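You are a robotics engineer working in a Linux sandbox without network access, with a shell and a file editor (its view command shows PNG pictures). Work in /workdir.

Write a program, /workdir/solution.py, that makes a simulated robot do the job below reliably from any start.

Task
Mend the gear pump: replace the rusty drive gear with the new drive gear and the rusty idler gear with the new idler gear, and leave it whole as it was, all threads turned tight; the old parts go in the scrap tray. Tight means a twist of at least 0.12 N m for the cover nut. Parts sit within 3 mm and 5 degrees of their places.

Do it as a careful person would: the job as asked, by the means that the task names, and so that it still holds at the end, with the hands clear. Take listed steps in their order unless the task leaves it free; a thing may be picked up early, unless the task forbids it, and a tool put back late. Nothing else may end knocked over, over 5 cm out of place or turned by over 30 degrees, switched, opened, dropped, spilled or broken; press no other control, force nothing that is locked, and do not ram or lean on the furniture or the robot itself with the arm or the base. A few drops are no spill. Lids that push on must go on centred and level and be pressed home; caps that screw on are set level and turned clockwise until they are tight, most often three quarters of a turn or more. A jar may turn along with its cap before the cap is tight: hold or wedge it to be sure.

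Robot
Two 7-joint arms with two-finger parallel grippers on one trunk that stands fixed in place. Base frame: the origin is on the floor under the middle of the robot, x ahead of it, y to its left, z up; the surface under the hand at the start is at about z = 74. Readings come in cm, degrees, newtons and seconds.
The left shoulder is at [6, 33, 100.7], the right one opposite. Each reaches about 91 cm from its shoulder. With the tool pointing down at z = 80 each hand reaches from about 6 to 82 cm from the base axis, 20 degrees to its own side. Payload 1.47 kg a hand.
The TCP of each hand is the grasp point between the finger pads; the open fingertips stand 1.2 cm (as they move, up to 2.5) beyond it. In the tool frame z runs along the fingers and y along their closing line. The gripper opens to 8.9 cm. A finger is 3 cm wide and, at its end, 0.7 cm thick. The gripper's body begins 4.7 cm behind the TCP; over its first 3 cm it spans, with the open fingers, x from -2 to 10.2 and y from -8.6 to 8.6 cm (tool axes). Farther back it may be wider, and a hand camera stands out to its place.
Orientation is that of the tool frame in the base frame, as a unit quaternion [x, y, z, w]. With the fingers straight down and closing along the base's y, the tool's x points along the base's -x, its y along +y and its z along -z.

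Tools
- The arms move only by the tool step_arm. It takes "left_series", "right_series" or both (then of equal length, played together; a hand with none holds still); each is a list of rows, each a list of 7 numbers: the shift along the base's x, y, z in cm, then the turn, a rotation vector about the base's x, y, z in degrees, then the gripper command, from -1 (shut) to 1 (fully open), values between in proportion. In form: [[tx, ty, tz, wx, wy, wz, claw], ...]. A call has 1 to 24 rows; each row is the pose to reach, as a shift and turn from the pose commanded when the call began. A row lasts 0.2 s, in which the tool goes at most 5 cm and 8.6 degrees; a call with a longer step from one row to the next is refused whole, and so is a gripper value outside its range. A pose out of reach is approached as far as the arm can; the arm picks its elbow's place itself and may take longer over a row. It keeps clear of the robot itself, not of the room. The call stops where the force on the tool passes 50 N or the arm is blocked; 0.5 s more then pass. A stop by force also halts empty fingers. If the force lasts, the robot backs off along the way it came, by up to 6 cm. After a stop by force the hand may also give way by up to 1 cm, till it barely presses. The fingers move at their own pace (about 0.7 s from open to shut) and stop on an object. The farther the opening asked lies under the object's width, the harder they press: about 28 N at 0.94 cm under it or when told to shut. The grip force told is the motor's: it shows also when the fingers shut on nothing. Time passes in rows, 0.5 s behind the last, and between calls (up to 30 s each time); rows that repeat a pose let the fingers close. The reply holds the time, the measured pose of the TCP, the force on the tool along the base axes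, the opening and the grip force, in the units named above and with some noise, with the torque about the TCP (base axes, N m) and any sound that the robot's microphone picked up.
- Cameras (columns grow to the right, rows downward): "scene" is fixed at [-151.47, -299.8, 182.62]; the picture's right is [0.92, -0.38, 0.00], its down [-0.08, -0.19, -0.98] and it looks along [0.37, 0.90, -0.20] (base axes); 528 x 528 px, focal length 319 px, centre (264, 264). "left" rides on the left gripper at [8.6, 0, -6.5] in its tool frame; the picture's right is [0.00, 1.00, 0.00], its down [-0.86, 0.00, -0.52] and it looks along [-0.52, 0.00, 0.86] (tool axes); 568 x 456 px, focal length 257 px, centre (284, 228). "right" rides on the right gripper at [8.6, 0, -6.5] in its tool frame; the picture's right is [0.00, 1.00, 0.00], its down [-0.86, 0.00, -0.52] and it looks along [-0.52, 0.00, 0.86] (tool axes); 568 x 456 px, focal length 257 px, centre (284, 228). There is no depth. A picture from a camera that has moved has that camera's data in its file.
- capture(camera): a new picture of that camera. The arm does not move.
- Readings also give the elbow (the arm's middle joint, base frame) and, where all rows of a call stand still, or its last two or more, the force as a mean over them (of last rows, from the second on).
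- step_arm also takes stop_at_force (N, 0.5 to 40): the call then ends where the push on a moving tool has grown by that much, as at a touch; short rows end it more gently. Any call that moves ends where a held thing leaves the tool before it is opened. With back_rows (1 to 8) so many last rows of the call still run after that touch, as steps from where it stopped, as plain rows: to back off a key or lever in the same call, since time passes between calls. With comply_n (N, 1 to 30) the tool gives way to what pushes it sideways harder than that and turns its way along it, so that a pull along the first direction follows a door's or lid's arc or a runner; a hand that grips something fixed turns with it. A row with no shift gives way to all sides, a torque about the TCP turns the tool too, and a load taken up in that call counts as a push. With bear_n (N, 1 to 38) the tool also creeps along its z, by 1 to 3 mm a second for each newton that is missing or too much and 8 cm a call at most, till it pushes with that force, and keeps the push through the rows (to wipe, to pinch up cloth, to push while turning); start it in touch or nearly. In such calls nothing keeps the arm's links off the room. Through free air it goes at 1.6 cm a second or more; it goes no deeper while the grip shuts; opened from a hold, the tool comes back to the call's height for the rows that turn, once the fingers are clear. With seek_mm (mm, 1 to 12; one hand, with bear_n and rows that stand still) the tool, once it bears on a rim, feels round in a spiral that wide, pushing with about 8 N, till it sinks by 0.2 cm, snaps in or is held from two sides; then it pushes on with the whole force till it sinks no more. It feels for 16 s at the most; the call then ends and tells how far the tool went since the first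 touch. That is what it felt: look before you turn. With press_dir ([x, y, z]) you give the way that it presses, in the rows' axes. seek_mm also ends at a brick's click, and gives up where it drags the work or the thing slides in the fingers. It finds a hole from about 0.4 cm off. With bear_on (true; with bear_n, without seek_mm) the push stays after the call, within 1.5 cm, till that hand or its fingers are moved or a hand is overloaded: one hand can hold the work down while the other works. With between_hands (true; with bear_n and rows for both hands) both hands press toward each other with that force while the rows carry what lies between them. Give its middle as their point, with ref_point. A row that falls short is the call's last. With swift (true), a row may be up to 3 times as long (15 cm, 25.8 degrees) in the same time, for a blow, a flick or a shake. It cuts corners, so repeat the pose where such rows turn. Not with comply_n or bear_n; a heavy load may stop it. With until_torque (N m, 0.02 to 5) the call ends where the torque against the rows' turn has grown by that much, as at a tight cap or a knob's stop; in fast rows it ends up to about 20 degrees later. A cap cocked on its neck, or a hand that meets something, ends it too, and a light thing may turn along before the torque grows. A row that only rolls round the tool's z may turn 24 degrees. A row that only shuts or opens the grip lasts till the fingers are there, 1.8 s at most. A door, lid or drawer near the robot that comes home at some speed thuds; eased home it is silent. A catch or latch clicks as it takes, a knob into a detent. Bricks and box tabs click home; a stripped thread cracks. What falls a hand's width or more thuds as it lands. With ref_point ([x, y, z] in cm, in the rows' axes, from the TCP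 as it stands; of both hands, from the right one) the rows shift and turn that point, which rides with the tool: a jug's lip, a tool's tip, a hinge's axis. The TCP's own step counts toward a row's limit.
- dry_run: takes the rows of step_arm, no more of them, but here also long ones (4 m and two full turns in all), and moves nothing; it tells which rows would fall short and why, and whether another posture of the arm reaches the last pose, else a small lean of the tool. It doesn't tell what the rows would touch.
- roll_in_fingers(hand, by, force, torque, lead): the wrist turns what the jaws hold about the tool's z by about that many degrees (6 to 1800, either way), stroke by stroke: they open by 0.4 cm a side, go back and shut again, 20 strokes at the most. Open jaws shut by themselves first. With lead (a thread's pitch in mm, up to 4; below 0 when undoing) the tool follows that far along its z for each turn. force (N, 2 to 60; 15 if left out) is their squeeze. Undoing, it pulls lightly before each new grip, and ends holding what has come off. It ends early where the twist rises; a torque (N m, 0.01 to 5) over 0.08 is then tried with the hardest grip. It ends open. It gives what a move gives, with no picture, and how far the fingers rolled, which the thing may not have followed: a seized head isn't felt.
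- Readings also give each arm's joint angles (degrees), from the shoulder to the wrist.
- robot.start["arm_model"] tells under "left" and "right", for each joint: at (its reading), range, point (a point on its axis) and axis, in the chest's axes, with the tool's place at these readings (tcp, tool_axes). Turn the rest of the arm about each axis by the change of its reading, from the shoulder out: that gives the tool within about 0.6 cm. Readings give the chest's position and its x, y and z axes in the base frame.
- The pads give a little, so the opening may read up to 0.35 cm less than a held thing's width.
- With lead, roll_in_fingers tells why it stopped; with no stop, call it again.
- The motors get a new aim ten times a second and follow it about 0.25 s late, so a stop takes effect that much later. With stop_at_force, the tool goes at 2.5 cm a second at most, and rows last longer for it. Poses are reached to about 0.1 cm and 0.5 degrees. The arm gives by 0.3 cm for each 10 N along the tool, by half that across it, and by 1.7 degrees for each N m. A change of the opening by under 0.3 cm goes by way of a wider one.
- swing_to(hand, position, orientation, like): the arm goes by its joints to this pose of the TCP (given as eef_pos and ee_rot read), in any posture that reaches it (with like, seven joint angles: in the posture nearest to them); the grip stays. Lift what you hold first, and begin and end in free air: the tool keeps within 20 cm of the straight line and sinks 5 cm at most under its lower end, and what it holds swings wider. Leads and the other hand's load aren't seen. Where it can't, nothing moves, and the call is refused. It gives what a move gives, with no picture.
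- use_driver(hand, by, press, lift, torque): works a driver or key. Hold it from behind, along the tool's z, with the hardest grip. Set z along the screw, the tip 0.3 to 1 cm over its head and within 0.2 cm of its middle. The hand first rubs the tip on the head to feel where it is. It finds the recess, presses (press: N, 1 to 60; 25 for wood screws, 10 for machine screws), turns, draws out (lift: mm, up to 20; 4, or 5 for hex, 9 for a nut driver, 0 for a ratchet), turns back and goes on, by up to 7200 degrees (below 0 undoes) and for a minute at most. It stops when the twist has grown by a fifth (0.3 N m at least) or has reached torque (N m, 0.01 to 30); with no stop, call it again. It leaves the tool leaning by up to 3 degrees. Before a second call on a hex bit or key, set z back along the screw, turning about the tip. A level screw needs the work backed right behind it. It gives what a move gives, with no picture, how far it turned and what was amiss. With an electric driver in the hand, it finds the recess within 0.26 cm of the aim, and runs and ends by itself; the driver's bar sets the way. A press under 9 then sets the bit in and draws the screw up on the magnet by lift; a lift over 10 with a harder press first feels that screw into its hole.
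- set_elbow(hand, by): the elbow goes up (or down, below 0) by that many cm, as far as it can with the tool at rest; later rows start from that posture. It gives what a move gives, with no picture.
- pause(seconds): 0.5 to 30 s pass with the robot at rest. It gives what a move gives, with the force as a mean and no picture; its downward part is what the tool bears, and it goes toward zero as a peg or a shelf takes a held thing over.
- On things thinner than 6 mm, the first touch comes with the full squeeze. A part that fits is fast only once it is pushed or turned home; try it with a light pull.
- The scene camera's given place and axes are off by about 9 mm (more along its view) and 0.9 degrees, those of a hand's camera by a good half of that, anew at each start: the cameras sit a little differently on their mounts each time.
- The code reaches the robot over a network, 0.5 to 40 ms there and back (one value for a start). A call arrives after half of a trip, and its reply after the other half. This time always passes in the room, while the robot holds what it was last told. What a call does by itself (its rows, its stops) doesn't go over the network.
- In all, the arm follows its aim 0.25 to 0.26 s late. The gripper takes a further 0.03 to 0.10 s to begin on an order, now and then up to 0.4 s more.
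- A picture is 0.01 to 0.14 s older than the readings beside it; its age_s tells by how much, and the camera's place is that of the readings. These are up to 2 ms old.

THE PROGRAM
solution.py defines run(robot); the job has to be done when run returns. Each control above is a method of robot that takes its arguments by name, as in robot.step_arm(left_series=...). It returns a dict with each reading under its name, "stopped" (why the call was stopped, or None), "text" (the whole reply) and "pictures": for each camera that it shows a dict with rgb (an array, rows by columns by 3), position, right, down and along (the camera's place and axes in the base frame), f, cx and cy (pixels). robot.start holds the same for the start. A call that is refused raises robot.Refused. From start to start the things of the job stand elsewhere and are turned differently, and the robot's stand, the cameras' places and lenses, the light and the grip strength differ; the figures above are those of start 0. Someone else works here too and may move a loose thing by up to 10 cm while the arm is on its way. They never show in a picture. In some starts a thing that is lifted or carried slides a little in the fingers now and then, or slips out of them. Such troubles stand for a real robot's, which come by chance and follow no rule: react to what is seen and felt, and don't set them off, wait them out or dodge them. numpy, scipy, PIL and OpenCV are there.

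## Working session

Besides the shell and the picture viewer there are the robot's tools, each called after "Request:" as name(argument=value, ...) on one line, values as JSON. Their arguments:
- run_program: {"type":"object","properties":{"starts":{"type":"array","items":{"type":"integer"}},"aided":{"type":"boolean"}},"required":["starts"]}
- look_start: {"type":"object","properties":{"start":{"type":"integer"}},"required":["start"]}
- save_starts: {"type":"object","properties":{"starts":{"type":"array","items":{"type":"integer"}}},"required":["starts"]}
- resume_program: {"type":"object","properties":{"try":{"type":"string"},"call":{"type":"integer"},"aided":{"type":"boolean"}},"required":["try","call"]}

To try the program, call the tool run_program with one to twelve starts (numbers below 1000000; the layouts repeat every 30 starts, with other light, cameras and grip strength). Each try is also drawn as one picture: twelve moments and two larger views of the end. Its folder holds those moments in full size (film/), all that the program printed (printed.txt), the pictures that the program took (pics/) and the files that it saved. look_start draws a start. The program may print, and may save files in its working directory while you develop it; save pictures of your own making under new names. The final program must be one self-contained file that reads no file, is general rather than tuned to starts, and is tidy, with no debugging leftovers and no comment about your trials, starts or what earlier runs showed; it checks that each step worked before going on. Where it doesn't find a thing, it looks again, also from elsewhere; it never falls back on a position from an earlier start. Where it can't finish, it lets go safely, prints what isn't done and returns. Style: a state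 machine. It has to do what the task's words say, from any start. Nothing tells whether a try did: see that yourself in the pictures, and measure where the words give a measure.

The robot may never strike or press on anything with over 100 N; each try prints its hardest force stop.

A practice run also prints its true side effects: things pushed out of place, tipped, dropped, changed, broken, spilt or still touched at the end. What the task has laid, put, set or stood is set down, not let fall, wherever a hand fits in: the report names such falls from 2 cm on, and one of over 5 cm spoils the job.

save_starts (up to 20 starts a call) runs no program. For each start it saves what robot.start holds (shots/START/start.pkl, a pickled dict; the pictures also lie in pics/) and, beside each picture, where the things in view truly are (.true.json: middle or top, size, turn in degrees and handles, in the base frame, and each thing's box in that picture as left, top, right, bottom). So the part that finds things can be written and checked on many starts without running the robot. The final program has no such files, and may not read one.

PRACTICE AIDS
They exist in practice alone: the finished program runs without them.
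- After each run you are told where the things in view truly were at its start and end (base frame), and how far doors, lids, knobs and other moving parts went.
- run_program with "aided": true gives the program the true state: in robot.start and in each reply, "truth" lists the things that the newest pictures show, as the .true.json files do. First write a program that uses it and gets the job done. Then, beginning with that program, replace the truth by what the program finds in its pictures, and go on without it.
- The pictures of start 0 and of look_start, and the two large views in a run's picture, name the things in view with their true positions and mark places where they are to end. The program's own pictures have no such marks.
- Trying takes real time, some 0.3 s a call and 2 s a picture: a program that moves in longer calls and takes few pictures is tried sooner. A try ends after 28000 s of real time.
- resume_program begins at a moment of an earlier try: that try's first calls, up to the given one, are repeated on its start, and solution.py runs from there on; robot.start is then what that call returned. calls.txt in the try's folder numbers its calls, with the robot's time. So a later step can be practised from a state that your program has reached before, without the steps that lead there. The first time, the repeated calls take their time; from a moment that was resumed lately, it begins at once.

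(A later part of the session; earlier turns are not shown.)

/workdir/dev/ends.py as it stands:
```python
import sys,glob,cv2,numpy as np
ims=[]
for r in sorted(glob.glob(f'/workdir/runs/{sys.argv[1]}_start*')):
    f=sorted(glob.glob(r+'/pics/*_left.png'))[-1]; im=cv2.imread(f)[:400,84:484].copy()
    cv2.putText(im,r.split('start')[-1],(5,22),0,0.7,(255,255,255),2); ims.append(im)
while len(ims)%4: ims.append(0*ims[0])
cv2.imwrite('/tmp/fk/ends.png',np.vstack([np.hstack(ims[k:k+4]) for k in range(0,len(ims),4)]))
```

Request:
run_program(starts=[208,209,210,211,212,213,214,215])

```text
start 208: the program ran to its end; ended at 732 s after 373 calls; force stops 0; side effects: none; picture: runs/047_start208/film.png
truly, at the start (base frame, cm): new drive gear middle [45.1, -30.7, 76.5], turned -99.0 degrees; new idler gear middle [31.2, -5.9, 77.4], turned -63.0 degrees; wear plate middle [46.0, -1.5, 80.9], turned -90.0 degrees; pump cover middle [46.0, -1.5, 82.4], turned -90.0 degrees; cover nut middle [46.0, 4.3, 83.7], turned -90.0 degrees; cover nut middle [46.0, -7.3, 83.7], turned -90.0 degrees; rusty drive gear middle [46.0, 0.3, 80.3], turned -90.0 degrees; scrap top [34.6, -27.4, 74.4], turned -91.0 degrees; scrap tray middle [34.6, -27.4, 75.7], turned -91.0 degrees; leaflet middle [66.9, -10.5, 87.3], turned -84.0 degrees
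truly, at the end (base frame, cm): new drive gear middle [46.0, 0.4, 80.3], turned 123.0 degrees; wear plate middle [46.0, -1.5, 80.9], turned -90.0 degrees; pump cover middle [46.0, -1.4, 82.4], turned -90.0 degrees; cover nut middle [46.0, 4.3, 83.7], turned -3.0 degrees; cover nut middle [46.0, -7.3, 83.7], turned 31.0 degrees; rusty drive gear middle [34.2, -29.4, 76.5], turned -158.0 degrees; rusty idler gear middle [36.5, -25.0, 76.4], turned -128.0 degrees; scrap top [34.6, -27.4, 74.4], turned -91.0 degrees; scrap tray middle [34.6, -27.4, 75.7], turned -91.0 degrees
The pump is mended.

start 209: the program ran to its end; ended at 674 s after 366 calls; force stops 0; side effects: none; picture: runs/047_start209/film.png
truly, at the start (base frame, cm): new drive gear middle [51.9, -6.7, 78.7], turned -3.0 degrees; new idler gear middle [64.9, 6.3, 77.4], turned -45.0 degrees; wear plate middle [51.0, 8.5, 80.9], turned -90.0 degrees; pump cover middle [51.0, 8.5, 82.4], turned -90.0 degrees; cover nut middle [51.0, 14.3, 83.7], turned -90.0 degrees; cover nut middle [51.0, 2.7, 83.7], turned -90.0 degrees; rusty drive gear middle [51.0, 10.3, 80.3], turned -90.0 degrees; scrap top [40.0, -17.5, 74.4], turned -90.0 degrees; scrap tray middle [40.0, -17.5, 75.7], turned -90.0 degrees
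truly, at the end (base frame, cm): new drive gear middle [51.0, 10.3, 80.4], turned 0.0 degrees; wear plate middle [51.0, 8.6, 80.9], turned -90.0 degrees; pump cover middle [51.0, 8.5, 82.4], turned -90.0 degrees; cover nut middle [51.0, 14.3, 83.7], turned 13.0 degrees; cover nut middle [51.0, 2.7, 83.7], turned 44.0 degrees; rusty drive gear middle [40.0, -19.1, 76.4], turned 32.0 degrees; rusty idler gear middle [41.4, -14.5, 76.5], turned -150.0 degrees; scrap top [40.0, -17.5, 74.4], turned -90.0 degrees; scrap tray middle [40.0, -17.5, 75.7], turned -90.0 degrees
The pump is mended.

start 210: the program ran to its end; ended at 669 s after 368 calls; force stops 0; side effects: none; picture: runs/047_start210/film.png
truly, at the start (base frame, cm): new drive gear middle [67.2, -10.0, 78.7], turned 68.0 degrees; new idler gear middle [64.3, 8.7, 77.4], turned -139.0 degrees; wear plate middle [51.0, 3.5, 80.9], turned -90.0 degrees; pump cover middle [51.0, 3.5, 82.4], turned -90.0 degrees; cover nut middle [51.0, 9.3, 83.7], turned -90.0 degrees; cover nut middle [51.0, -2.3, 83.7], turned -90.0 degrees; rusty drive gear middle [51.0, 5.3, 80.3], turned -90.0 degrees; scrap top [40.0, -22.5, 74.4], turned -90.0 degrees; scrap tray middle [40.0, -22.5, 75.7], turned -90.0 degrees
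truly, at the end (base frame, cm): new drive gear middle [51.0, 5.3, 80.3], turned 90.0 degrees; wear plate middle [51.0, 3.6, 80.9], turned -90.0 degrees; pump cover middle [51.0, 3.5, 82.4], turned -90.0 degrees; cover nut middle [51.0, 9.3, 83.7], turned -16.0 degrees; cover nut middle [51.0, -2.3, 83.7], turned 14.0 degrees; rusty drive gear middle [39.7, -24.3, 76.5], turned -165.0 degrees; rusty idler gear middle [40.6, -18.4, 76.4], turned -97.0 degrees; scrap top [40.0, -22.5, 74.4], turned -90.0 degrees; scrap tray middle [40.0, -22.5, 75.7], turned -90.0 degrees
The pump is mended.

start 211: the program ran to its end; ended at 734 s after 399 calls; force stops 0; side effects: none; picture: runs/047_start211/film.png
truly, at the start (base frame, cm): new drive gear middle [75.1, 26.6, 78.7], turned -117.0 degrees; new idler gear middle [59.2, 1.0, 76.5], turned -1.0 degrees; wear plate middle [61.0, 18.5, 80.9], turned -90.0 degrees; pump cover middle [61.0, 18.5, 82.4], turned -90.0 degrees; cover nut middle [61.0, 24.3, 83.7], turned -90.0 degrees; cover nut middle [61.0, 12.7, 83.7], turned -90.0 degrees; rusty drive gear middle [61.0, 20.3, 80.3], turned -90.0 degrees; scrap top [49.7, -7.5, 74.4], turned -88.0 degrees; scrap tray middle [49.7, -7.5, 75.7], turned -88.0 degrees
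truly, at the end (base frame, cm): new drive gear middle [61.0, 20.3, 80.3], turned -150.0 degrees; wear plate middle [61.0, 18.4, 80.9], turned -90.0 degrees; pump cover middle [61.0, 18.5, 82.4], turned -90.0 degrees; cover nut middle [61.0, 24.3, 83.7], turned 13.0 degrees; cover nut middle [61.0, 12.7, 83.7], turned 15.0 degrees; rusty drive gear middle [50.0, -4.3, 76.4], turned 122.0 degrees; rusty idler gear middle [50.2, -11.2, 76.4], turned -60.0 degrees; scrap top [49.6, -7.5, 74.4], turned -88.0 degrees; turning holder middle [54.3, -78.2, 78.3], turned -90.0 degrees
The pump is mended.

start 212: the program ran to its end; ended at 756 s after 405 calls; force stops 0; side effects: none; picture: runs/047_start212/film.png
truly, at the start (base frame, cm): new drive gear middle [61.3, -18.1, 78.7], turned -24.0 degrees; new idler gear middle [44.0, -12.0, 76.4], turned 63.0 degrees; wear plate middle [46.0, 8.5, 80.9], turned -90.0 degrees; pump cover middle [46.0, 8.5, 82.4], turned -90.0 degrees; cover nut middle [46.0, 14.3, 83.7], turned -90.0 degrees; cover nut middle [46.0, 2.7, 83.7], turned -90.0 degrees; rusty drive gear middle [46.0, 10.3, 80.3], turned -90.0 degrees; scrap top [34.5, -17.5, 74.4], turned -88.0 degrees; scrap tray middle [34.5, -17.5, 75.7], turned -88.0 degrees
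truly, at the end (base frame, cm): new drive gear middle [46.0, 10.3, 80.3], turned -3.0 degrees; wear plate middle [45.9, 8.5, 80.9], turned -90.0 degrees; pump cover middle [46.0, 8.5, 82.4], turned -90.0 degrees; cover nut middle [46.0, 14.3, 83.7], turned -1.0 degrees; cover nut middle [46.0, 2.7, 83.7], turned 44.0 degrees; rusty drive gear middle [37.8, -20.2, 76.5], turned -30.0 degrees; rusty idler gear middle [34.1, -13.0, 76.5], turned 81.0 degrees; scrap top [34.5, -17.5, 74.4], turned -88.0 degrees; scrap tray middle [34.5, -17.5, 75.7], turned -88.0 degrees
The pump is mended.

start 213: the program ran to its end; ended at 779 s after 454 calls; force stops 0; side effects: none; picture: runs/047_start213/film.png
truly, at the start (base frame, cm): new drive gear middle [60.1, 7.6, 78.7], turned 64.0 degrees; new idler gear middle [39.7, 11.7, 77.4], turned 115.0 degrees; wear plate middle [51.0, 8.5, 80.9], turned -90.0 degrees; pump cover middle [51.0, 8.5, 82.4], turned -90.0 degrees; cover nut middle [51.0, 14.3, 83.7], turned -90.0 degrees; cover nut middle [51.0, 2.7, 83.7], turned -90.0 degrees; rusty drive gear middle [51.0, 10.3, 80.3], turned -90.0 degrees; scrap top [40.0, -17.5, 74.4], turned -90.0 degrees; scrap tray middle [40.0, -17.5, 75.7], turned -90.0 degrees
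truly, at the end (base frame, cm): new drive gear middle [51.0, 10.3, 80.3], turned 59.0 degrees; wear plate middle [51.0, 8.5, 80.9], turned 91.0 degrees; pump cover middle [51.0, 8.6, 82.4], turned -89.0 degrees; cover nut middle [51.0, 14.3, 83.7], turned 16.0 degrees; cover nut middle [51.0, 2.7, 83.7], turned 44.0 degrees; rusty drive gear middle [38.0, -19.9, 76.5], turned -155.0 degrees; rusty idler gear middle [41.9, -15.0, 76.4], turned -128.0 degrees; scrap top [40.0, -17.5, 74.4], turned -90.0 degrees; scrap tray middle [40.0, -17.5, 75.7], turned -90.0 degrees
In set_aside: the cover nut slipped out of the fingers
In mount: the wear plate slipped out of the fingers
In mount: the wear plate slipped out of the fingers
In pick_up: the wear plate is not where it was
The pump is mended.

start 214: the program ran to its end; ended at 675 s after 376 calls; force stops 0; side effects: none; picture: runs/047_start214/film.png
truly, at the start (base frame, cm): new drive gear middle [47.3, 26.1, 78.7], turned 28.0 degrees; new idler gear middle [61.3, 12.6, 77.4], turned -70.0 degrees; wear plate middle [51.0, 13.5, 80.9], turned -90.0 degrees; pump cover middle [51.0, 13.5, 82.4], turned -90.0 degrees; cover nut middle [51.0, 19.3, 83.7], turned -90.0 degrees; cover nut middle [51.0, 7.7, 83.7], turned -90.0 degrees; rusty drive gear middle [51.0, 15.3, 80.3], turned -90.0 degrees; scrap top [40.0, -12.5, 74.4], turned -90.0 degrees; scrap tray middle [40.0, -12.5, 75.7], turned -90.0 degrees
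truly, at the end (base frame, cm): new drive gear middle [51.0, 15.3, 80.3], turned 0.0 degrees; wear plate middle [51.0, 13.5, 80.9], turned -90.0 degrees; pump cover middle [51.0, 13.5, 82.4], turned -90.0 degrees; cover nut middle [51.0, 19.3, 83.7], turned 17.0 degrees; cover nut middle [51.0, 7.7, 83.7], turned -45.0 degrees; rusty drive gear middle [40.6, -14.9, 76.5], turned -25.0 degrees; rusty idler gear middle [39.8, -8.1, 76.5], turned 86.0 degrees; scrap top [40.0, -12.5, 74.4], turned -90.0 degrees; turning holder middle [44.3, -83.2, 78.3], turned -90.0 degrees
In set_aside: the cover nut slipped out of the fingers
The pump is mended.

start 215: the program ran to its end; ended at 732 s after 390 calls; force stops 0; side effects: none; picture: runs/047_start215/film.png
truly, at the start (base frame, cm): new drive gear middle [55.0, 27.7, 78.7], turned -157.0 degrees; new idler gear middle [38.3, 3.7, 77.4], turned 83.0 degrees; wear plate middle [51.0, 13.5, 80.9], turned -90.0 degrees; pump cover middle [51.0, 13.5, 82.4], turned -90.0 degrees; cover nut middle [51.0, 19.3, 83.7], turned -90.0 degrees; cover nut middle [51.0, 7.7, 83.7], turned -90.0 degrees; rusty drive gear middle [51.0, 15.3, 80.3], turned -90.0 degrees; scrap top [40.0, -12.5, 74.4], turned -90.0 degrees; scrap tray middle [40.0, -12.5, 75.7], turned -90.0 degrees
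truly, at the end (base frame, cm): new drive gear middle [51.0, 15.3, 80.3], turned -149.0 degrees; wear plate middle [51.0, 13.5, 80.9], turned -90.0 degrees; pump cover middle [51.0, 13.5, 82.4], turned -89.0 degrees; cover nut middle [51.0, 19.3, 83.7], turned 16.0 degrees; cover nut middle [51.0, 7.7, 83.7], turned 17.0 degrees; rusty drive gear middle [36.8, -15.6, 76.5], turned -151.0 degrees; rusty idler gear middle [39.3, -8.3, 76.4], turned 143.0 degrees; scrap top [40.0, -12.5, 74.4], turned -90.0 degrees; turning holder middle [44.3, -83.2, 78.3], turned -90.0 degrees
In mount: the pump cover slipped out of the fingers
The pump is mended.
```

```bash
cd /workdir; python3 dev/ends.py 047; for s in 208 209 210 211 212 213 214 215; do echo == $s; cat runs/047_start$s/printed.txt; done; ls runs/047_start213 runs/047_start213/pics | head -120
```

```text
== 208
The pump is mended.
== 209
The pump is mended.
== 210
The pump is mended.
== 211
The pump is mended.
== 212
The pump is mended.
== 213
In set_aside: the cover nut slipped out of the fingers
In mount: the wear plate slipped out of the fingers
In mount: the wear plate slipped out of the fingers
In pick_up: the wear plate is not where it was
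The pump is mended.
== 214
In set_aside: the cover nut slipped out of the fingers
The pump is mended.
== 215
In mount: the pump cover slipped out of the fingers
The pump is mended.
runs/047_start213:
calls.txt
film
film.png
pics
printed.txt
solution.py

runs/047_start213/pics:
000_left.json
000_left.png
000_right.json
000_right.png
000_scene.json
000_scene.png
011_right.json
011_right.png
015_right.json
015_right.png
020_right.json
020_right.png
024_right.json
024_right.png
029_right.json
029_right.png
036_left.json
036_left.png
041_left.json
041_left.png
045_left.json
045_left.png
050_left.json
050_left.png
055_left.json
055_left.png
060_left.json
060_left.png
065_left.json
065_left.png
069_left.json
069_left.png
074_left.json
074_left.png
078_left.json
078_left.png
083_left.json
083_left.png
089_left.json
089_left.png
124_left.json
124_left.png
128_left.json
128_left.png
140_left.json
140_left.png
170_left.json
170_left.png
178_left.json
178_left.png
182_left.json
182_left.png
187_left.json
187_left.png
198_left.json
198_left.png
213_left.json
213_left.png
228_left.json
228_left.png
235_left.json
235_left.png
246_left.json
246_left.png
252_left.json
252_left.png
257_left.json
257_left.png
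266_left.json
266_left.png
274_left.json
274_left.png
278_left.json
278_left.png
286_left.json
286_left.png
293_left.json
293_left.png
297_left.json
297_left.png
310_left.json
310_left.png
314_left.json
314_left.png
319_left.json
319_left.png
323_left.json
323_left.png
331_left.json
331_left.png
339_left.json
339_left.png
344_left.json
344_left.png
348_left.json
348_left.png
352_left.json
352_left.png
357_left.json
357_left.png
362_left.json
362_left.png
367_left.json
367_left.png
371_left.json
371_left.png
379_left.json
379_left.png
387_left.json
387_left.png
391_left.json
```

View /workdir/runs/047_start213/film.png

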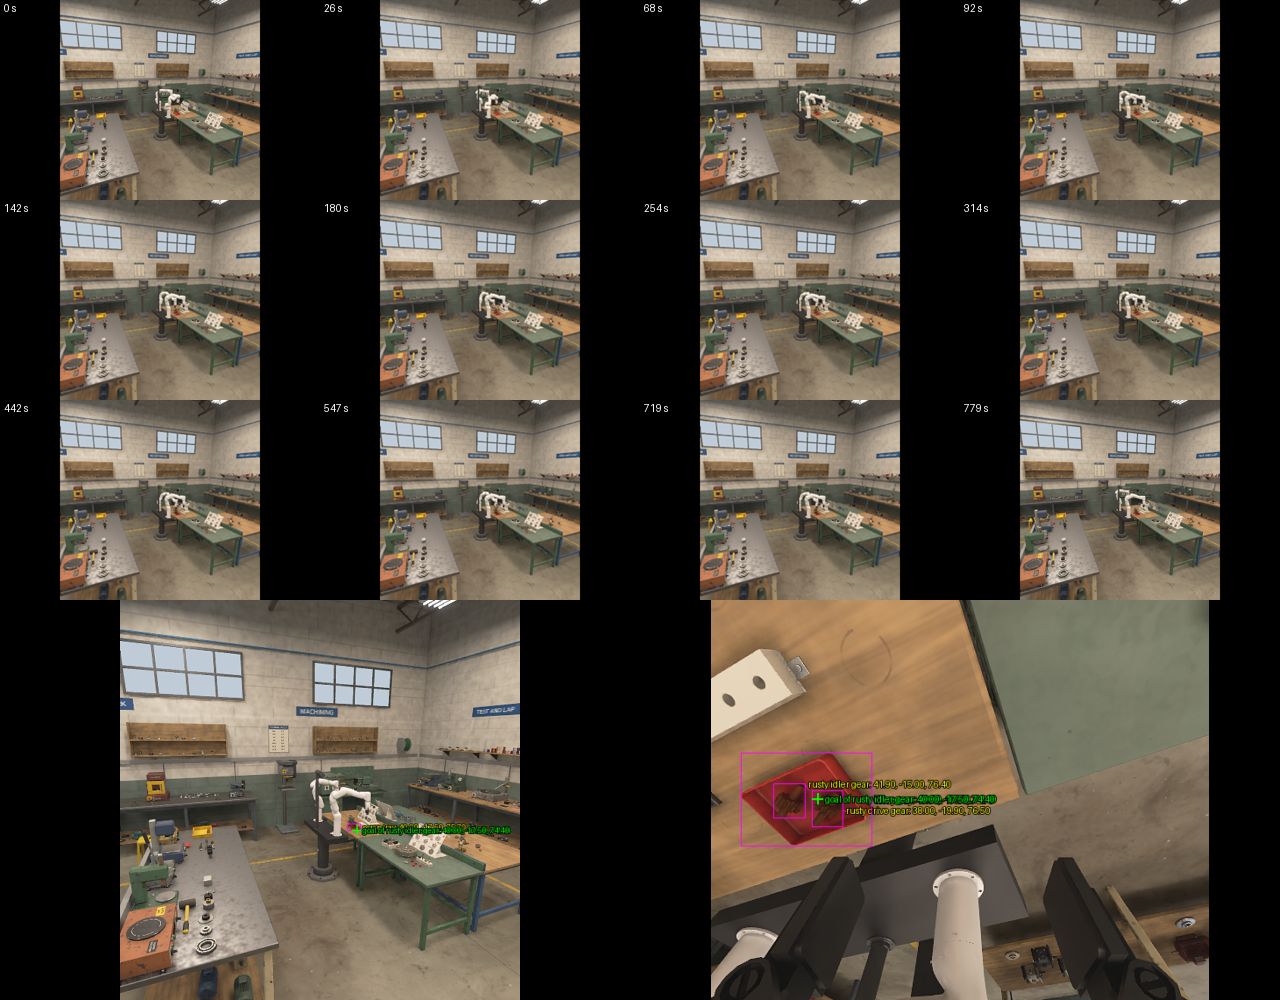

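```bash
cd /workdir; sed -n 280,375p runs/047_start213/calls.txt | cut -c1-220
```

```text
280 470.1 s step_arm
281 471.1 s pause
282 471.2 s capture
283 472.5 s step_arm
284 475.1 s step_arm
285 476.7 s step_arm
286 477.6 s step_arm
287 477.6 s dry_run
288 480.9 s step_arm
289 481.9 s pause
290 481.9 s capture
291 483.6 s step_arm
292 484.7 s pause
293 486.7 s step_arm
294 487.4 s step_arm
295 487.5 s dry_run
296 488.6 s step_arm
297 489.7 s pause
298 489.7 s capture
299 489.7 s dry_run
300 491.7 s step_arm
301 492.7 s pause
302 492.7 s capture
303 492.8 s dry_run
304 495.7 s step_arm
305 496.7 s pause
306 496.7 s capture
307 509.7 s dry_run
308 512.6 s step_arm
309 513.6 s pause
310 513.6 s capture
311 514.6 s step_arm
312 514.7 s dry_run
313 515.8 s step_arm
314 516.9 s pause
315 516.9 s capture
316 516.9 s dry_run
317 519.0 s step_arm
318 520.0 s pause
319 520.0 s capture
320 520.1 s dry_run
321 523.2 s step_arm
322 524.2 s set_elbow
323 525.2 s pause
324 525.2 s capture
325 527.4 s dry_run
326 531.1 s step_arm
327 532.1 s pause
328 532.1 s capture
329 533.0 s step_arm
330 535.5 s step_arm
331 536.8 s step_arm
332 537.9 s step_arm
333 538.0 s dry_run
334 542.1 s step_arm
335 543.1 s pause
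336 543.1 s capture
337 544.5 s step_arm
338 547.4 s step_arm
339 567.0 s step_arm
340 569.0 s step_arm
341 570.0 s step_arm
342 571.0 s pause
343 571.1 s capture
344 571.5 s dry_run
345 574.0 s step_arm
346 575.0 s pause
347 575.1 s capture
348 576.4 s step_arm
349 579.0 s step_arm
350 580.3 s step_arm
351 581.2 s step_arm
352 581.2 s dry_run
353 583.9 s step_arm
354 585.0 s pause
355 585.0 s capture
356 586.4 s step_arm
357 590.4 s step_arm
358 591.5 s step_arm
359 592.5 s step_arm
360 593.5 s pause
361 593.5 s capture
362 594.0 s dry_run
363 596.1 s step_arm
364 597.1 s pause
365 597.2 s capture
366 598.5 s step_arm
367 601.0 s step_arm
368 602.2 s step_arm
369 603.1 s step_arm
370 603.1 s dry_run
371 605.0 s step_arm
372 606.1 s pause
373 606.1 s capture
374 607.7 s step_arm
375 609.5 s step_arm
```

View /tmp/fk/ends.png

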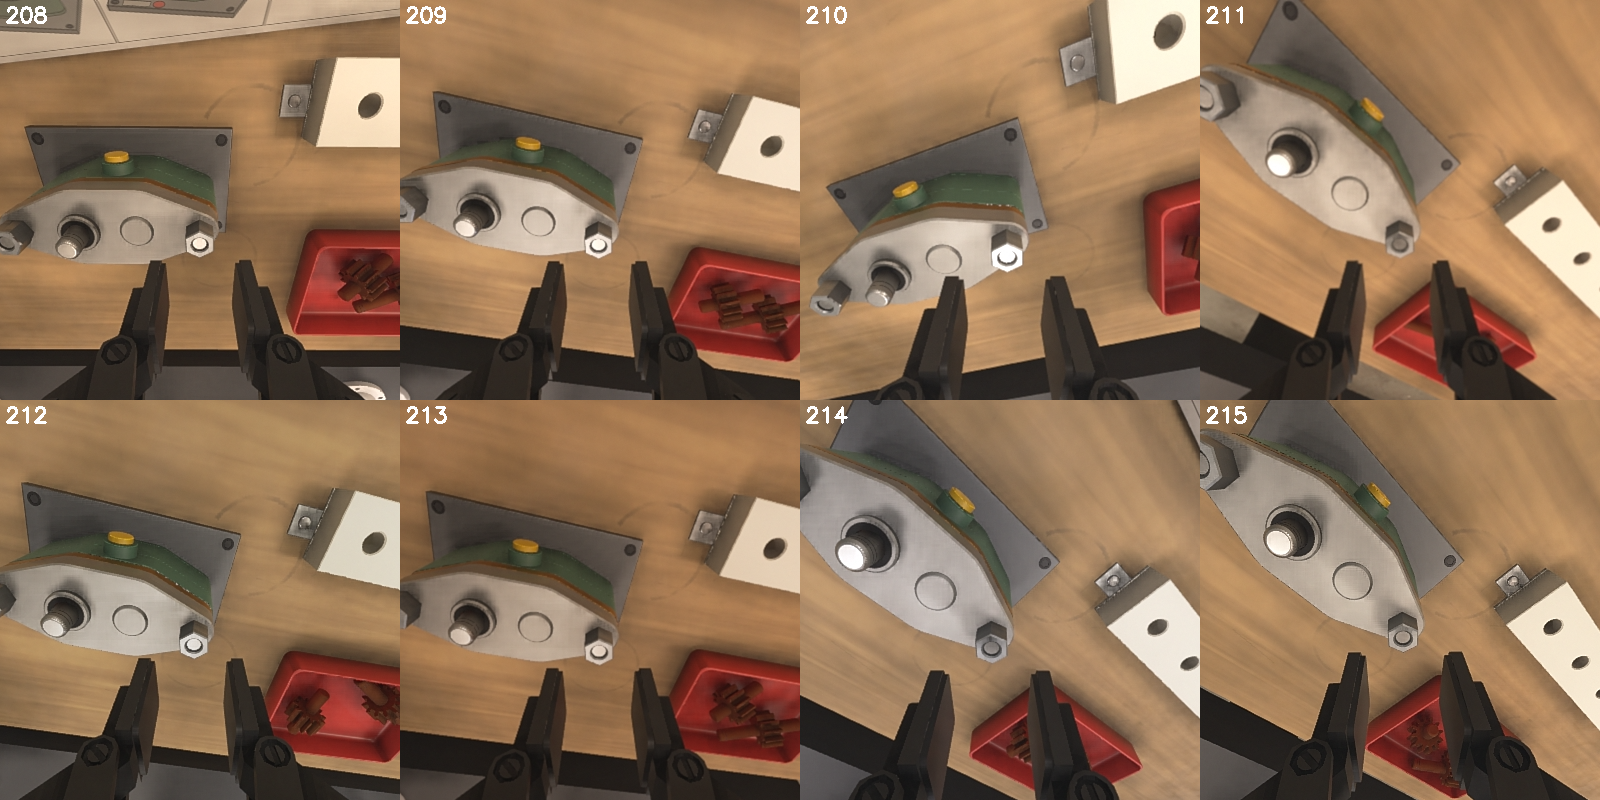

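```bash
cd /workdir; cat dev/p6_job.py
```

```text
# -------------------------------------------------------- the state machine

TIGHT = 0.12
FIRST_TOUCH = {"drive": 2.9, "idler": 2.9, "plate": 4.6, "cover": 3.8, "nut": 1.4}
THREAD_START = 0.95


class Repair:
    """Each state is a method that does one step, checks it and returns the next state."""
    PATIENCE = 14

    def __init__(self, robot):
        self.robot, self.scene = robot, Scene()
        readings = dict(robot.start)
        self.hands = self.left, self.right = [Hand(robot, side, readings) for side in ("left", "right")]
        self.views = [View(readings["pictures"][h.side], h.mount, h.tool, h.opening) for h in self.hands]
        self.jobs, self.skipped, self.setbacks = None, [], 0
        self.dice = np.random.default_rng(0)

    def run(self, state):
        while state:
            try:
                state = state()
            except Exception as trouble:
                print(f"In {state.__name__}: {trouble}")
                self.setbacks += 1
                state = self.recover if self.setbacks <= self.PATIENCE else self.finish

    @property
    def part(self):
        return self.jobs[0][0]

    @property
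    def goal(self):
        return self.jobs[0][1]

    @property
    def holder(self):
        return next((hand for hand in self.hands if hand.part), None)

    def other(self, hand):
        return self.right if hand is self.left else self.left

    # -- getting about

    def go(self, hand, goal, then=()):
        """Travel to a pose by the lowest clear way; returns whether there is one."""
        scene, shape = self.scene, hand.shape(FULL_OPENING)
        needed = scene.gaps(shape, [hand.aim, goal]).clip(None, 1.8) - 0.2
        near = flat_distance(hand.aim[:3, 3], goal[:3, 3]) < 3 and np.linalg.norm(rotvec(goal @ inv(hand.aim))) < 10
        routes = [[]] if near else []
        for extra, pull in ((0, 0), (0, 6), (4, 0), (2, 12), (9, 3), (7, 12), (16, 16)):
            tops = [lifted(p, scene.rise_to_cruise(shape, p)) for p in (hand.aim, goal)]
            overs = [shifted(p, Z * extra + pull * unit((hand.shoulder - p[:3, 3]) * (1, 1, 0))) for p in tops]
            routes.append([tops[0], *overs, tops[1]])
            if pull > 10 and hand.spare_reach(tops[0]) < 1:
                routes.append([*overs, tops[1]])
        for route in routes:
            stations = [hand.aim, *route, goal]
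            stations = [b for a, b in zip(stations, stations[1:]) if not np.allclose(a, b)] or [goal]
            poses = hand.path(hand.aim, *stations)
            if (scene.gaps(shape, poses) >= needed).all() and hand.can_follow(poses + hand.path(goal, *then)):
                hand.asked = hand.asked if hand.part else FULL_OPENING
                hand.move(*stations)
                hand.raise_elbow()
                return True
        return False

    def approach(self, options):
        """Take the cheapest of some (cost, hand, hover pose, final pose, note) that can be reached.

        After repeated setbacks the choice is shuffled. The hand ends at the hover pose; returns it and the note.
        """
        shuffle = 0.7 * np.clip(self.setbacks - 1, 0, 7)
        options = sorted((o for o in options if np.isfinite(o[0])), key=lambda o: o[0] + shuffle * self.dice.random())
        for fresh in (False, True):
            for hand in dict.fromkeys(o[1] for o in options):
                self.park(self.other(hand))
                if fresh:
                    self.park(hand, afresh=True)
                for _, _, hover, final, note in [o for o in options if o[1] is hand][:8]:
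                    if self.go(hand, hover, then=[final]):
                        return hand, note
        raise NoWay("no hand has a clear way there")

    def park(self, hand, afresh=False):
        """Take a hand out of the other's way, and sort out its posture if that has gone askew."""
        goal = hand.posed(np.array([42.0, 48.0 * hand.sign, self.scene.level + 31]), 0)
        high = hand.aim[2, 3] > goal[2, 3]
        if not hand.parked and not (afresh and high) and not self.go(hand, goal):
            hand.move(lifted(hand.aim, max(0.0, goal[2, 3] - hand.aim[2, 3])))
            afresh = True
        if afresh or abs(hand.read("joint angles")[2]) > 45:
            hand.untangle(goal)
        hand.parked = True

    def withdraw(self, hand):
        """Go straight up, away from whatever the fingers have been at. A load that is stuck stays behind."""
        rise = min(7.0, self.scene.rise_to_cruise(hand.shape(hand.asked), hand.aim))
        top = lifted(hand.aim, rise)
        if rise > 0.1 and hand.part and hand.feel(top, 15, pace=0.5):
            hand.release("lost")
        if rise > 0.1 and not hand.part:
            hand.move(top)

    def nearest_hand(self, spot):
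        return min(self.hands, key=lambda h: flat_distance(spot, h.shoulder) - 12 * (h is self.left) + 5 * h.parked)

    # -- looking

    def peer(self, hand, target, distance, count):
        """Pictures of a point from different sides."""
        views, shape = [], hand.shape(FULL_OPENING)
        tools = [backed(hand.posed(target, twist, leaning(target - hand.shoulder, lean)), distance + farther)
                 for twist in range(-135, 136, 30) for lean in (0, 15, 30) for farther in (0, 6)]
        costs = [self.scene.crowding(shape, [tool]) + np.linalg.norm(tool[:3, 3] - target) / 2 for tool in tools]
        for _ in range(count):
            sides = [view.camera[:3, 3] - target for view in views]
            apart = [min([40] + [angle_between(apply(t, EYE) - target, side) for side in sides]) for t in tools]
            self.approach([(cost + hand.strain(tool) - angle / 5, hand, tool, tool, None)
                           for cost, tool, angle in zip(costs, tools, apart)])
            views.append(hand.look())
        return views

    def overview(self, hand, x, y, twist=-140):
        """A picture from high over a point of the bench; the usual twist looks away from the robot."""
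        tools = [hand.posed(np.array([x - back, y, self.scene.level + 28]), twist * hand.sign) for back in (0, 5, 10)]
        self.approach([(20 * k, hand, tool, tool, None) for k, tool in enumerate(tools)])
        return hand.look()

    def sweep(self):
        """Pictures of the whole bench, from places that differ from one try to the next."""
        shift = 3.0 * (self.setbacks % 3)
        return [self.overview(hand, x + shift, y * hand.sign, twist)
                for hand in self.hands for x, y, twist in ((42, 25, -140), (42, 0, -140), (46, 12, 0))]

    def confirm(self, part, place, score):
        if score < part.least_agreement:
            part.where = "lost"
            raise Trouble(f"the {part.name} is not where it was")
        part.pose = place

    def sight(self, hand, part):
        """Check in a new picture that a loose part is where it is thought to be, and note just how it lies."""
        views, others = [hand.look()], self.scene.things(without=part)
        starts = [part.pose] + search(part.model, views, part.spins(part.pose), 1.2, 0.1, 1.5, others)[:2]
        self.confirm(part, *best_fit(part.model, views, starts, LEVEL, others))

    def fit_on_seat(self, views, part, near):
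        starts = [lifted(place, height) for height in (0, -0.4, 0.4) for place in part.spins(near)]
        return best_fit(part.model, views, starts, SEATED, self.scene.things(without=part))

    def sight_fitted(self, hand, part):
        """Check in a new picture that a part is in line with its seat; returns how high over it."""
        self.confirm(part, *self.fit_on_seat([hand.look()], part, part.pose))
        part.pose = pose(part.seat[:3, 3] + Z * max(0.0, part.height), rot(Z * heading(part.pose[:3, 0])))
        return part.height

    def load_has_slid(self, hand):
        """Check in a new picture whether the held part has slid down or tilted between the pads."""
        view, part = hand.look(), hand.part
        pinch, closing = pose(apply(part.pose, hand.grip.pinch)), view.tool[:3, 1]
        level = unit(np.cross(closing, Z))
        pitched = [view.tool @ pinch @ pose(turn=rot(Y * a)) @ inv(pinch) @ place for a in range(-28, 29, 7)
                   for place in (part.spins(part.pose) if part.is_gear else [part.pose])]
        rough = search(part.model, [view], pitched, 1.5, 0.12, 1.5, plane=(np.cross(closing, level), 0.1 * level))
        spin = 0.5 + 6 * np.abs(part.pose[:3, 2]) * part.is_gear
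        starts = [part.pose] + [inv(view.tool) @ p for p in rough[:5 if part.is_gear else 3]]
        place, score = best_fit(part.model, [view], starts, (0.1, 0.05, 0.1, spin[0], 3.0, spin[2]), held=True)
        marks = [-GEAR_FOOT * Z, TEETH_R * X, -TEETH_R * X] if part.is_gear else part.model.corners
        moved = np.linalg.norm(apply(place, marks) - apply(part.pose, marks), axis=1).max()
        slid = score >= part.least_agreement and moved > 0.33
        if slid:
            part.pose = place
        return slid

    def track(self, name, views):
        """Fit a loose fixture where it stood and where it may have been shifted to; returns the better fit."""
        old = self.scene.fixtures[name]
        same = fit(MODELS[name], views, old, LEVEL, (4, 3, 2, 2))
        shifted_to = home_in(MODELS[name], views, [nudged(old, np.r_[0, 0, 0, Z * a]) for a in range(-27, 28, 9)], 12)
        return shifted_to if shifted_to[1] > same[1] + 0.05 else same

    def recheck(self, name, views):
        """Note where a loose fixture stands in some close pictures. A shift has to show from high up too."""
        place, score = self.track(name, views)
        seen = score > 0.42
        if seen and flat_distance(place[:3, 3], self.scene.fixtures[name][:3, 3]) > 1.5:
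            place, score = self.track(name, views + self.sweep())
            seen = score > 0.3
        if seen:
            self.scene.move_fixture(name, place)

    def tray_has_moved(self, hand):
        """Check in the hand's last picture where the tray stands; if that is in doubt, look with a free hand."""
        scene, old = self.scene, self.scene.fixtures["tray"]
        tray, score = self.track("tray", [hand.view])
        if score < 0.35 or flat_distance(tray[:3, 3], old[:3, 3]) > 1.0:
            views = self.peer(self.other(hand) if hand.part else hand, old[:3, 3], 22, 2)
            tray, score = find_fixture("tray", views, old[:3, 3], 16)
            if score < 0.25:
                raise Trouble("the scrap tray is not to be seen")
        return scene.move_fixture("tray", tray)

    def candidates(self, views, part, spot, radius):
        """The (kind, pose, agreement) of what looks most like the part on each surface near a spot."""
        scene, others = self.scene, self.scene.things()
        for height in scene.floors(spot, radius) if self.jobs else [0.0]:
            if part.is_gear:
                yield find_gear(views, spot + Z * height, radius, others)
            elif part.kind == "nut":
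                yield part.kind, *find_nut(views, spot + Z * height, radius, others)
            elif height == 0:
                yield part.kind, *find_flat(part.model, views, spot, radius + 8, others)
        if self.jobs and scene.over_pump(spot, radius):
            for height in (0, 0.7, 1.4) if part.kind == "nut" else (0,):
                yield part.kind, *self.fit_on_seat(views, part, lifted(part.seat, height))
            if part.kind != "nut":
                yield part.kind, *find_cocked(part.model, views, [spun(part.seat, a) for a in (-10, 0, 10)], others)

    def examine(self, spot, radius, wanted):
        """Look closely round a spot on the bench; returns whether one of the wanted parts is there."""
        scene = self.scene
        height = 7 if self.jobs and scene.over_pump(spot) else 4
        try:
            views = self.peer(self.nearest_hand(spot), spot + Z * height, 9 + radius, 3)
        except NoWay:
            return False
        self.views += views
        for name, reach in (("tray", 22), ("leaflet", 26)) if self.jobs else ():
            if flat_distance(spot, scene.fixtures[name][:3, 3]) < reach:
                self.recheck(name, views)
        for _ in range(3):
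            part = self.identify(views, wanted[0], spot, radius)
            if part is None or part in wanted:
                return part is not None
            views = [view.apart_from([(part.model, part.pose)]) for view in views]
        return False

    def identify(self, views, sought, spot, radius):
        """Which of the parts that are like the sought one shows best near a spot, if any. Notes where it lies."""
        scene = self.scene
        for kind, place, score in sorted(self.candidates(views, sought, spot, radius), key=lambda c: -c[2]):
            least = 0.45 if scene.over_pump(place[:3, 3]) else sought.least_agreement
            if score < least - 0.03 * min(sought.missed, 2):
                continue
            for part in scene.placed():
                if (np.abs((place - part.pose)[:3, 3]) < (0.7, 0.7, 0.4)).all():
                    return part
            adrift = ("lost", "loose", "tray") if sought.is_gear and self.jobs else ("lost",)
            parts = [p for p in scene.parts
                     if p.kind == kind and p.where in adrift and (not self.jobs or colour_fits(views, p, place))]
            if parts and (sought.is_flat or scene.could_rest(parts[0], place)):
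                part = parts[0]
                if kind == "cover":
                    place = right_way_round(views, place)
                elif kind == "plate":
                    place = spun(place, 180 * (place[:3, 0] @ part.pose[:3, 0] < 0))
                part.pose = place
                part.where = scene.whereabouts(part)
                return part
        return None

    def clues(self, part):
        """Spots where a lost part may be, with radii; each is worked out only when those before have failed."""
        scene = self.scene
        last = np.r_[part.pose[:2, 3], scene.level]

        def suspects(views):
            if part.is_flat:
                spots = [spot_flat(part.model, views, last, 35, scene.things())[:3, 3]]
            else:
                spots = strangers(views, scene.things(), scene.level, scene.inland)[:6]
            spots = sorted(filter(self.within_reach, spots), key=lambda spot: flat_distance(spot, last))
            return [(spot, 2.5) for spot in spots]

        yield last, 4.0
        yield from suspects(self.views[-3:])[:3]
        yield from sorted(((p[:3, 3], 8.0) for p in (scene.pump, scene.fixtures["tray"])),
                          key=lambda clue: flat_distance(clue[0], last))
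        yield from suspects(self.sweep())
        yield from ((apply(scene.fixtures["rack"], Y * y), 7.0) for y in (7, -7))

    def within_reach(self, spot):
        return min(flat_distance(spot, hand.shoulder) for hand in self.hands) < 78

    # -- states: finding things

    def find_pump(self):
        scene = self.scene
        found = [f for view in self.views for f in find_pump(view, scene.level)]
< truncated lines 293-449 >
...tool)
                part.where = "lost"
            raise
        if part.is_gear and grip.mounts:
            self.tip_up(hand)
        if hand.feel(lifted(hand.aim, lift), 15, pace=0.5):
            raise Trouble(f"the {part.name} does not lift")
        return self.choose

    def drag(self):
        """Draw a part that no grip can get at into the open, under the shut fingertips."""
        scene, part, shape = self.scene, self.part, hand_points(0.0)
        corners = apply(part.pose, part.model.corners)
        top = np.r_[part.middle[:2], max(c[2] for c in corners if flat_distance(c, part.middle) < 3.6)]
        part.where, part.fumbles, options = "lost", [], []
        for (cost, way), hand, twist in product(scene.drags(part), self.hands, range(-135, 136, 30)):
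            cost += 2 * max(0.0, flat_distance(top + way, hand.shoulder) - 64)
            for lean in (np.zeros(3), leaning(-way, 20), leaning(top - hand.shoulder, 30)):
                tool = backed(hand.posed(top + Z * 0.4, twist, lean), fingertip(0.0))
                tools = [tool, shifted(tool, way), lifted(tool, 6.5)]
                strain = hand.strain(*tools)
                if np.isfinite(strain):
                    options.append((cost + strain + scene.crowding(shape, tools), hand, tools[2], tool, (tool, way)))
        hand, (tool, part.dragged) = self.approach(options)
        hand.set_fingers(0.0)
        if hand.feel(lifted(tool, 1.0), 5, pace=0.5) or hand.feel(lifted(tool, -1.5), 3, pace=0.25):
            hand.slide(part.dragged, 7)
            part.pose = shifted(part.pose, (hand.tool - tool)[:3, 3] * (1, 1, 0))
        self.withdraw(hand)
        raise Trouble(f"the {part.name} was out of the fingers' reach, and has been dragged")

    def carry_over(self, hand, places):
        """Bring the held part over the best of the (cost, pose) that places() offers; returns that pose."""
        scene = self.scene
        for _ in range(3):
            shape, body, options = hand.shape(None), hand_points(hand.grip.clear), []
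            for cost, place in places():
                tool = place @ inv(hand.part.pose)
                hover = lifted(tool, scene.rise_to_cruise(shape, tool))
                cost += hand.strain(tool, hover)
                if np.isfinite(cost):
                    fingers_first = np.clip(scene.level + 0.15 - apply(tool, body)[:, 2].min(), 0.1, 0.9)
                    cost += scene.crowding(body, [lifted(tool, h) for h in (fingers_first, 3, 6)] + [hover])
                    options.append((cost, hand, hover, tool, place))
            _, place = self.approach(options)
            if not self.load_has_slid(hand):
                break
        return place

    def put_down(self, hand, place, where):
        """Lower the held part from right over a place until it rests there, and let go."""
        part = hand.part
        tool = place @ inv(part.pose)
        touched = hand.feel(lifted(tool, 1.5), 5, pace=0.5) or hand.feel(lifted(tool, -2.5), 3, pace=0.25)
        off = abs(hand.tool[2, 3] - tool[2, 3])
        if not touched or off > 0.8 + 1.4 * (hand.deliveries - 1):
            self.scene.bare[np.linalg.norm(bench_grid(place[2, 3]) - place[:3, 3], axis=2) < 5] = 0
            raise Trouble(f"the {part.name} did not come to rest where it should")
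        hand.release(where if off < 0.8 else "lost")
        part.pose = lifted(part.pose, place[2, 3] - part.pose[2, 3])
        self.withdraw(hand)

    def set_aside(self):
        """Set the held part down on bare bench within the left hand's reach, as upright as the grip allows."""
        scene, hand, part = self.scene, self.holder, self.part
        tilts = {0: 0.0} if part.is_flat else {0: 0.0, 90: 6.0} if part.is_gear else {0: 0.0, 26: 3.0, 90: 6.0}

        def next_grip(place):
            ways = [(grip, place @ grip.tool) for grip in grips(part.kind) if grip.mounts or not part.is_gear]
            return min(12, *(self.grip_cost(self.left, *way) for way in sorted(ways, key=lambda w: w[1][2, 2])[:2]))

        def places():
            for tilt, penalty in tilts.items():
                for turn in part.turns(tilt):
                    for cost, place in scene.free_places(part, turn, (hand.shoulder, self.left.shoulder)):
                        yield cost + penalty + (next_grip(place) if tilt == 90 else 0), place

        place = self.carry_over(hand, places)
        self.put_down(hand, place, "bench" if self.goal == "bench" and place[2, 2] > 0.99 else "lost")
        if self.goal != "bench":
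            self.setbacks += 1
        return self.choose

    def let_go(self):
        """As a last resort, lower the held part just as it hangs until it rests, on bare bench if there is a way."""
        scene, hand, part = self.scene, self.holder, self.part
        for _, place in scene.free_places(part, (hand.aim @ part.pose)[:3, :3], [hand.shoulder]):
            if self.go(hand, lifted(place @ inv(part.pose), CRUISE_Z)):
                break
        hand.feel(lifted(hand.aim, scene.level - hand.aim[2, 3]), 4, pace=0.5)
        hand.release("lost")
        self.withdraw(hand)
        return self.choose

    def meetings(self, giver, taker):
        """The ways for the hands to meet in the air between them, as options for the one that holds the cover."""
        cover, by_end = giver.part, giver.grip.width == COVER_H
        for x, yaw, pitch in product((38, 45), range(0, 360, 20), (-135, -45, 45, 135)):
            place = pose((x, 0, self.scene.level + 21), rot(Z * yaw) @ rot(X * pitch))
            giving = place @ inv(cover.pose)
            for grip in [g for g in grips("cover") if g.mounts] if by_end else END_GRIPS:
                taking = place @ grip.tool
                cost = grip.cost + giver.strain(giving) + taker.strain(taking, backed(taking, 8))
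                if np.isfinite(cost) and giver.sign * giving[1, 2] < -0.4 and taker.sign * taking[1, 2] < -0.4:
                    apart = cdist(apply(giving, hand_points(giver.grip.width)), apply(taking, hand_points(grip.clear)))
                    if apart.min() > 2.5:
                        yield cost + self.scene.crowding(giver.shape(None), [giving]), giver, giving, giving, grip

    def hand_over(self):
        """Right the upturned cover in two passes: the other hand takes it by an end, and gives it back top up."""
        giver, cover = self.holder, self.part
        taker = self.other(giver)
        _, grip = self.approach(list(self.meetings(giver, taker)))
        self.load_has_slid(giver)
        lying = giver.tool @ cover.pose
        tool = lying @ grip.tool
        if not self.go(taker, backed(tool, 8), then=[tool]):
            raise NoWay("the hands can't meet")
        try:
            taker.asked = grip.clear
            taker.move(backed(tool, 4.5))
            if taker.feel(tool, 6, pace=0.45):
                raise Trouble("the fingers met something on their way in")
            taker.take(cover, grip, lying)
            giver.part = None
            giver.set_fingers(giver.grip.clear)
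        finally:
            empty = giver if taker.part else taker
            empty.move(backed(empty.aim, 8))
        if grip.mounts:
            cover.pose = inv(taker.tool) @ right_way_round([taker.look()], taker.tool @ cover.pose)
        return self.choose

    def scrap(self):
        """Lay the held gear down in the tray."""
        scene, hand, gear = self.scene, self.holder, self.part

        def places():
            return [(cost + max(0, 66 - tilt) / 8, place) for tilt in (48, 58, 66, 90)
                    for turn in gear.turns(tilt) for cost, place in scene.tray_places(gear, turn)]

        place = self.carry_over(hand, places)
        if self.tray_has_moved(hand) or hand.parked:
            place = self.carry_over(hand, places)
        self.put_down(hand, place, "tray")
        hand.look()
        if self.tray_has_moved(hand):
            gear.where = "lost"
        return self.choose

    def lower_home(self, hand, tool):
        """Lower the held part until the tool is at this pose, feeling for the way in; returns whether it got there.

        A nut has to stand a light pull as well, and sit at ease afterwards.
        """
        part = hand.part
        home = THREAD_START + 0.25 if part.kind == "nut" else 0.4
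        if hand.feel(lifted(tool, FIRST_TOUCH[part.kind] + 0.8), 5, pace=0.5):
            return False
        for _ in range(5):
            height = hand.tool[2, 3] - tool[2, 3]
            if height > home and not hand.feel(lifted(hand.aim, home - 1.2 - height), 4):
                return False
            if hand.tool[2, 3] - tool[2, 3] > home:
                hand.seek(6 if part.is_flat else 8)
            elif part.kind != "nut" or hand.feel(lifted(hand.aim, 0.9), 4, pace=0.15) and hand.force[2] < 2.5:
                return True
        return False

    def mount(self):
        """Fit the held part into or onto the pump."""
        scene, hand, part = self.scene, self.holder, self.part
        seat = self.carry_over(hand, lambda: [(0.0, seat) for seat in scene.seats(part)])
        if not self.lower_home(hand, seat @ inv(part.pose)):
            raise Trouble(f"the {part.name} does not go home")
        if part.kind == "nut":
            hand.release("stud")
            part.pose = pose(seat[:3, 3] + Z * THREAD_START, rot(Z * heading(part.pose[:3, 0])))
            return self.choose
        hand.release("pump")
        part.pose = seat
        self.withdraw(hand)
        if self.sight_fitted(hand, part) > 0.35:
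            part.where = "lost"
            raise Trouble(f"the {part.name} is not down on its seat")
        part.pose[2, 3] = seat[2, 3]
        return self.choose

    def grip_nut(self, way):
        """Shut the left hand's fingers on a nut on its stud, for turning it up (1) or down (-1)."""
        nut = self.part
        for hand in self.hands:
            self.withdraw(hand)

        def wound_back(hand, _, tool):
            return way * hand.twist_and_lean(tool)[0] / 20 if tool[2, 2] < -0.99 else np.inf

        hand, grip = self.reach_for(nut, [self.left], wound_back)
        self.sight_fitted(hand, nut)
        self.close_in(hand, nut.pose @ grip.tool, grip.clear)
        self.regrip(hand, nut, grip, hand.twist_and_lean(hand.aim)[0])
        return hand, grip

    def stroke(self, hand, nut, to_twist, pace=ROW_ROLL, pull=0.0, **options):
        """Turn the gripped nut along its thread until the wrist has this twist; returns whether that was stopped."""
        start, angle = hand.aim, to_twist - hand.twist_and_lean(hand.aim)[0]
        rise = max(PITCH * angle / 360, -nut.height)
        poses = [lifted(spun(start, -angle * f), rise * f) for f in shares(abs(angle) / pace)]
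        poses += [lifted(poses[-1], pull)] * (3 if pull else 0)
        stopped = any(hand.send(poses[k:k + 24], **options) for k in range(0, len(poses), 24))
        turned = hand.twist_and_lean(hand.aim)[0] - to_twist + angle
        nut.pose = lifted(spun(nut.pose, turned), rise * turned / angle)
        return stopped

    def regrip(self, hand, nut, grip, twist):
        """Open, roll by whole faces of the nut to about this twist, and shut again."""
        rise = nut.pose[2, 3] + grip.tool[2, 3] - hand.aim[2, 3]
        angle = 60 * round((twist - hand.twist_and_lean(hand.aim)[0]) / 60)
        poses = [lifted(spun(hand.aim, -angle * f), rise * f) for f in (0, *shares(abs(angle) / ROW_ROLL))]
        hand.send(poses + poses[-1:], [grip.clear] * len(poses) + [0.0])
        if abs(hand.opening - grip.width) > 0.35:
            nut.where = "lost"
            raise Trouble("the fingers missed the nut")

    def unscrew(self):
        """Turn the nut up its stud until a light pull takes it off. At the thread's very start it is first run on."""
        nut = self.part
        hand, grip = self.grip_nut(1)
        nut.where = "stud"
        for _ in range(4 if nut.height > THREAD_START - 0.2 else 0):
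            self.regrip(hand, nut, grip, TWIST_LIMIT)
            self.stroke(hand, nut, -TWIST_LIMIT)
        while nut.height < THREAD_START + 0.3:
            if self.stroke(hand, nut, TWIST_LIMIT, pull=0.25):
                raise Trouble("the nut does not turn")
            if hand.force[2] > -1.5:
                top = hand.aim
                if not hand.feel(lifted(top, 1.2), 5):
                    hand.take(nut, grip, hand.tool @ inv(grip.tool))
                    return self.choose
                hand.move(top)
            self.regrip(hand, nut, grip, -TWIST_LIMIT)
        raise Trouble("the nut does not come off")

    def tighten(self):
        """Run the nut down until it bites, then draw it up in small steps to twice the twist that is asked."""
        nut = self.part
        hand, grip = self.grip_nut(-1)
        for _ in range(14):
            if self.stroke(hand, nut, -TWIST_LIMIT, 8 if nut.height < 0.2 else ROW_ROLL, until_torque=0.15):
                break
            self.regrip(hand, nut, grip, TWIST_LIMIT)
        else:
            raise Trouble("the nut does not get tight")
        twists = [0.0]
        while np.mean(twists[-2:]) < 2 * TIGHT and len(twists) < 14:
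            hand.send([spun(hand.aim, 2.5)])
            nut.pose = spun(nut.pose, -2.5)
            twists.append(hand.read("wrist_torque")[2])
        hand.set_fingers(grip.clear)
        self.withdraw(hand)
        if self.sight_fitted(hand, nut) > 0.25 or np.mean(twists[-2:]) < 2 * TIGHT:
            raise Trouble("the nut is not tight on the cover")
        nut.where = "pump"
        return self.choose

    # -- states: trouble and the end

    def recover(self):
        """Get the hands clear, then go on from what is known."""
        for hand in self.hands:
            if not hand.parked:
                if not hand.part and hand.asked < 1:
                    hand.set_fingers(3.2)
                self.withdraw(hand)
        if self.jobs is not None:
            return self.choose
        return self.survey if self.left.mount.known else self.find_pump

    def finish(self):
        """Leave nothing in the hands, take them clear of the work and tell how things stand."""
        undone = self.skipped + (self.jobs or [])
        steps = [self.recover, lambda: self.holder and self.set_aside(), lambda: self.holder and self.let_go(),
                 lambda: self.park(self.left), lambda: self.park(self.right)]
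        for step in steps:
            try:
                step()
            except Exception as trouble:
                print(f"In finish: {trouble}")
        if self.jobs is None:
            print("Not done: the things of the job were not all found, so the pump is as it was.")
        elif undone:
            print("Not done: " + "; ".join(f"{part.name} to the {goal}" for part, goal in undone) + ".")
        else:
            print("The pump is mended.")


def run(robot):
    repair = Repair(robot)
    repair.run(repair.find_pump)
```

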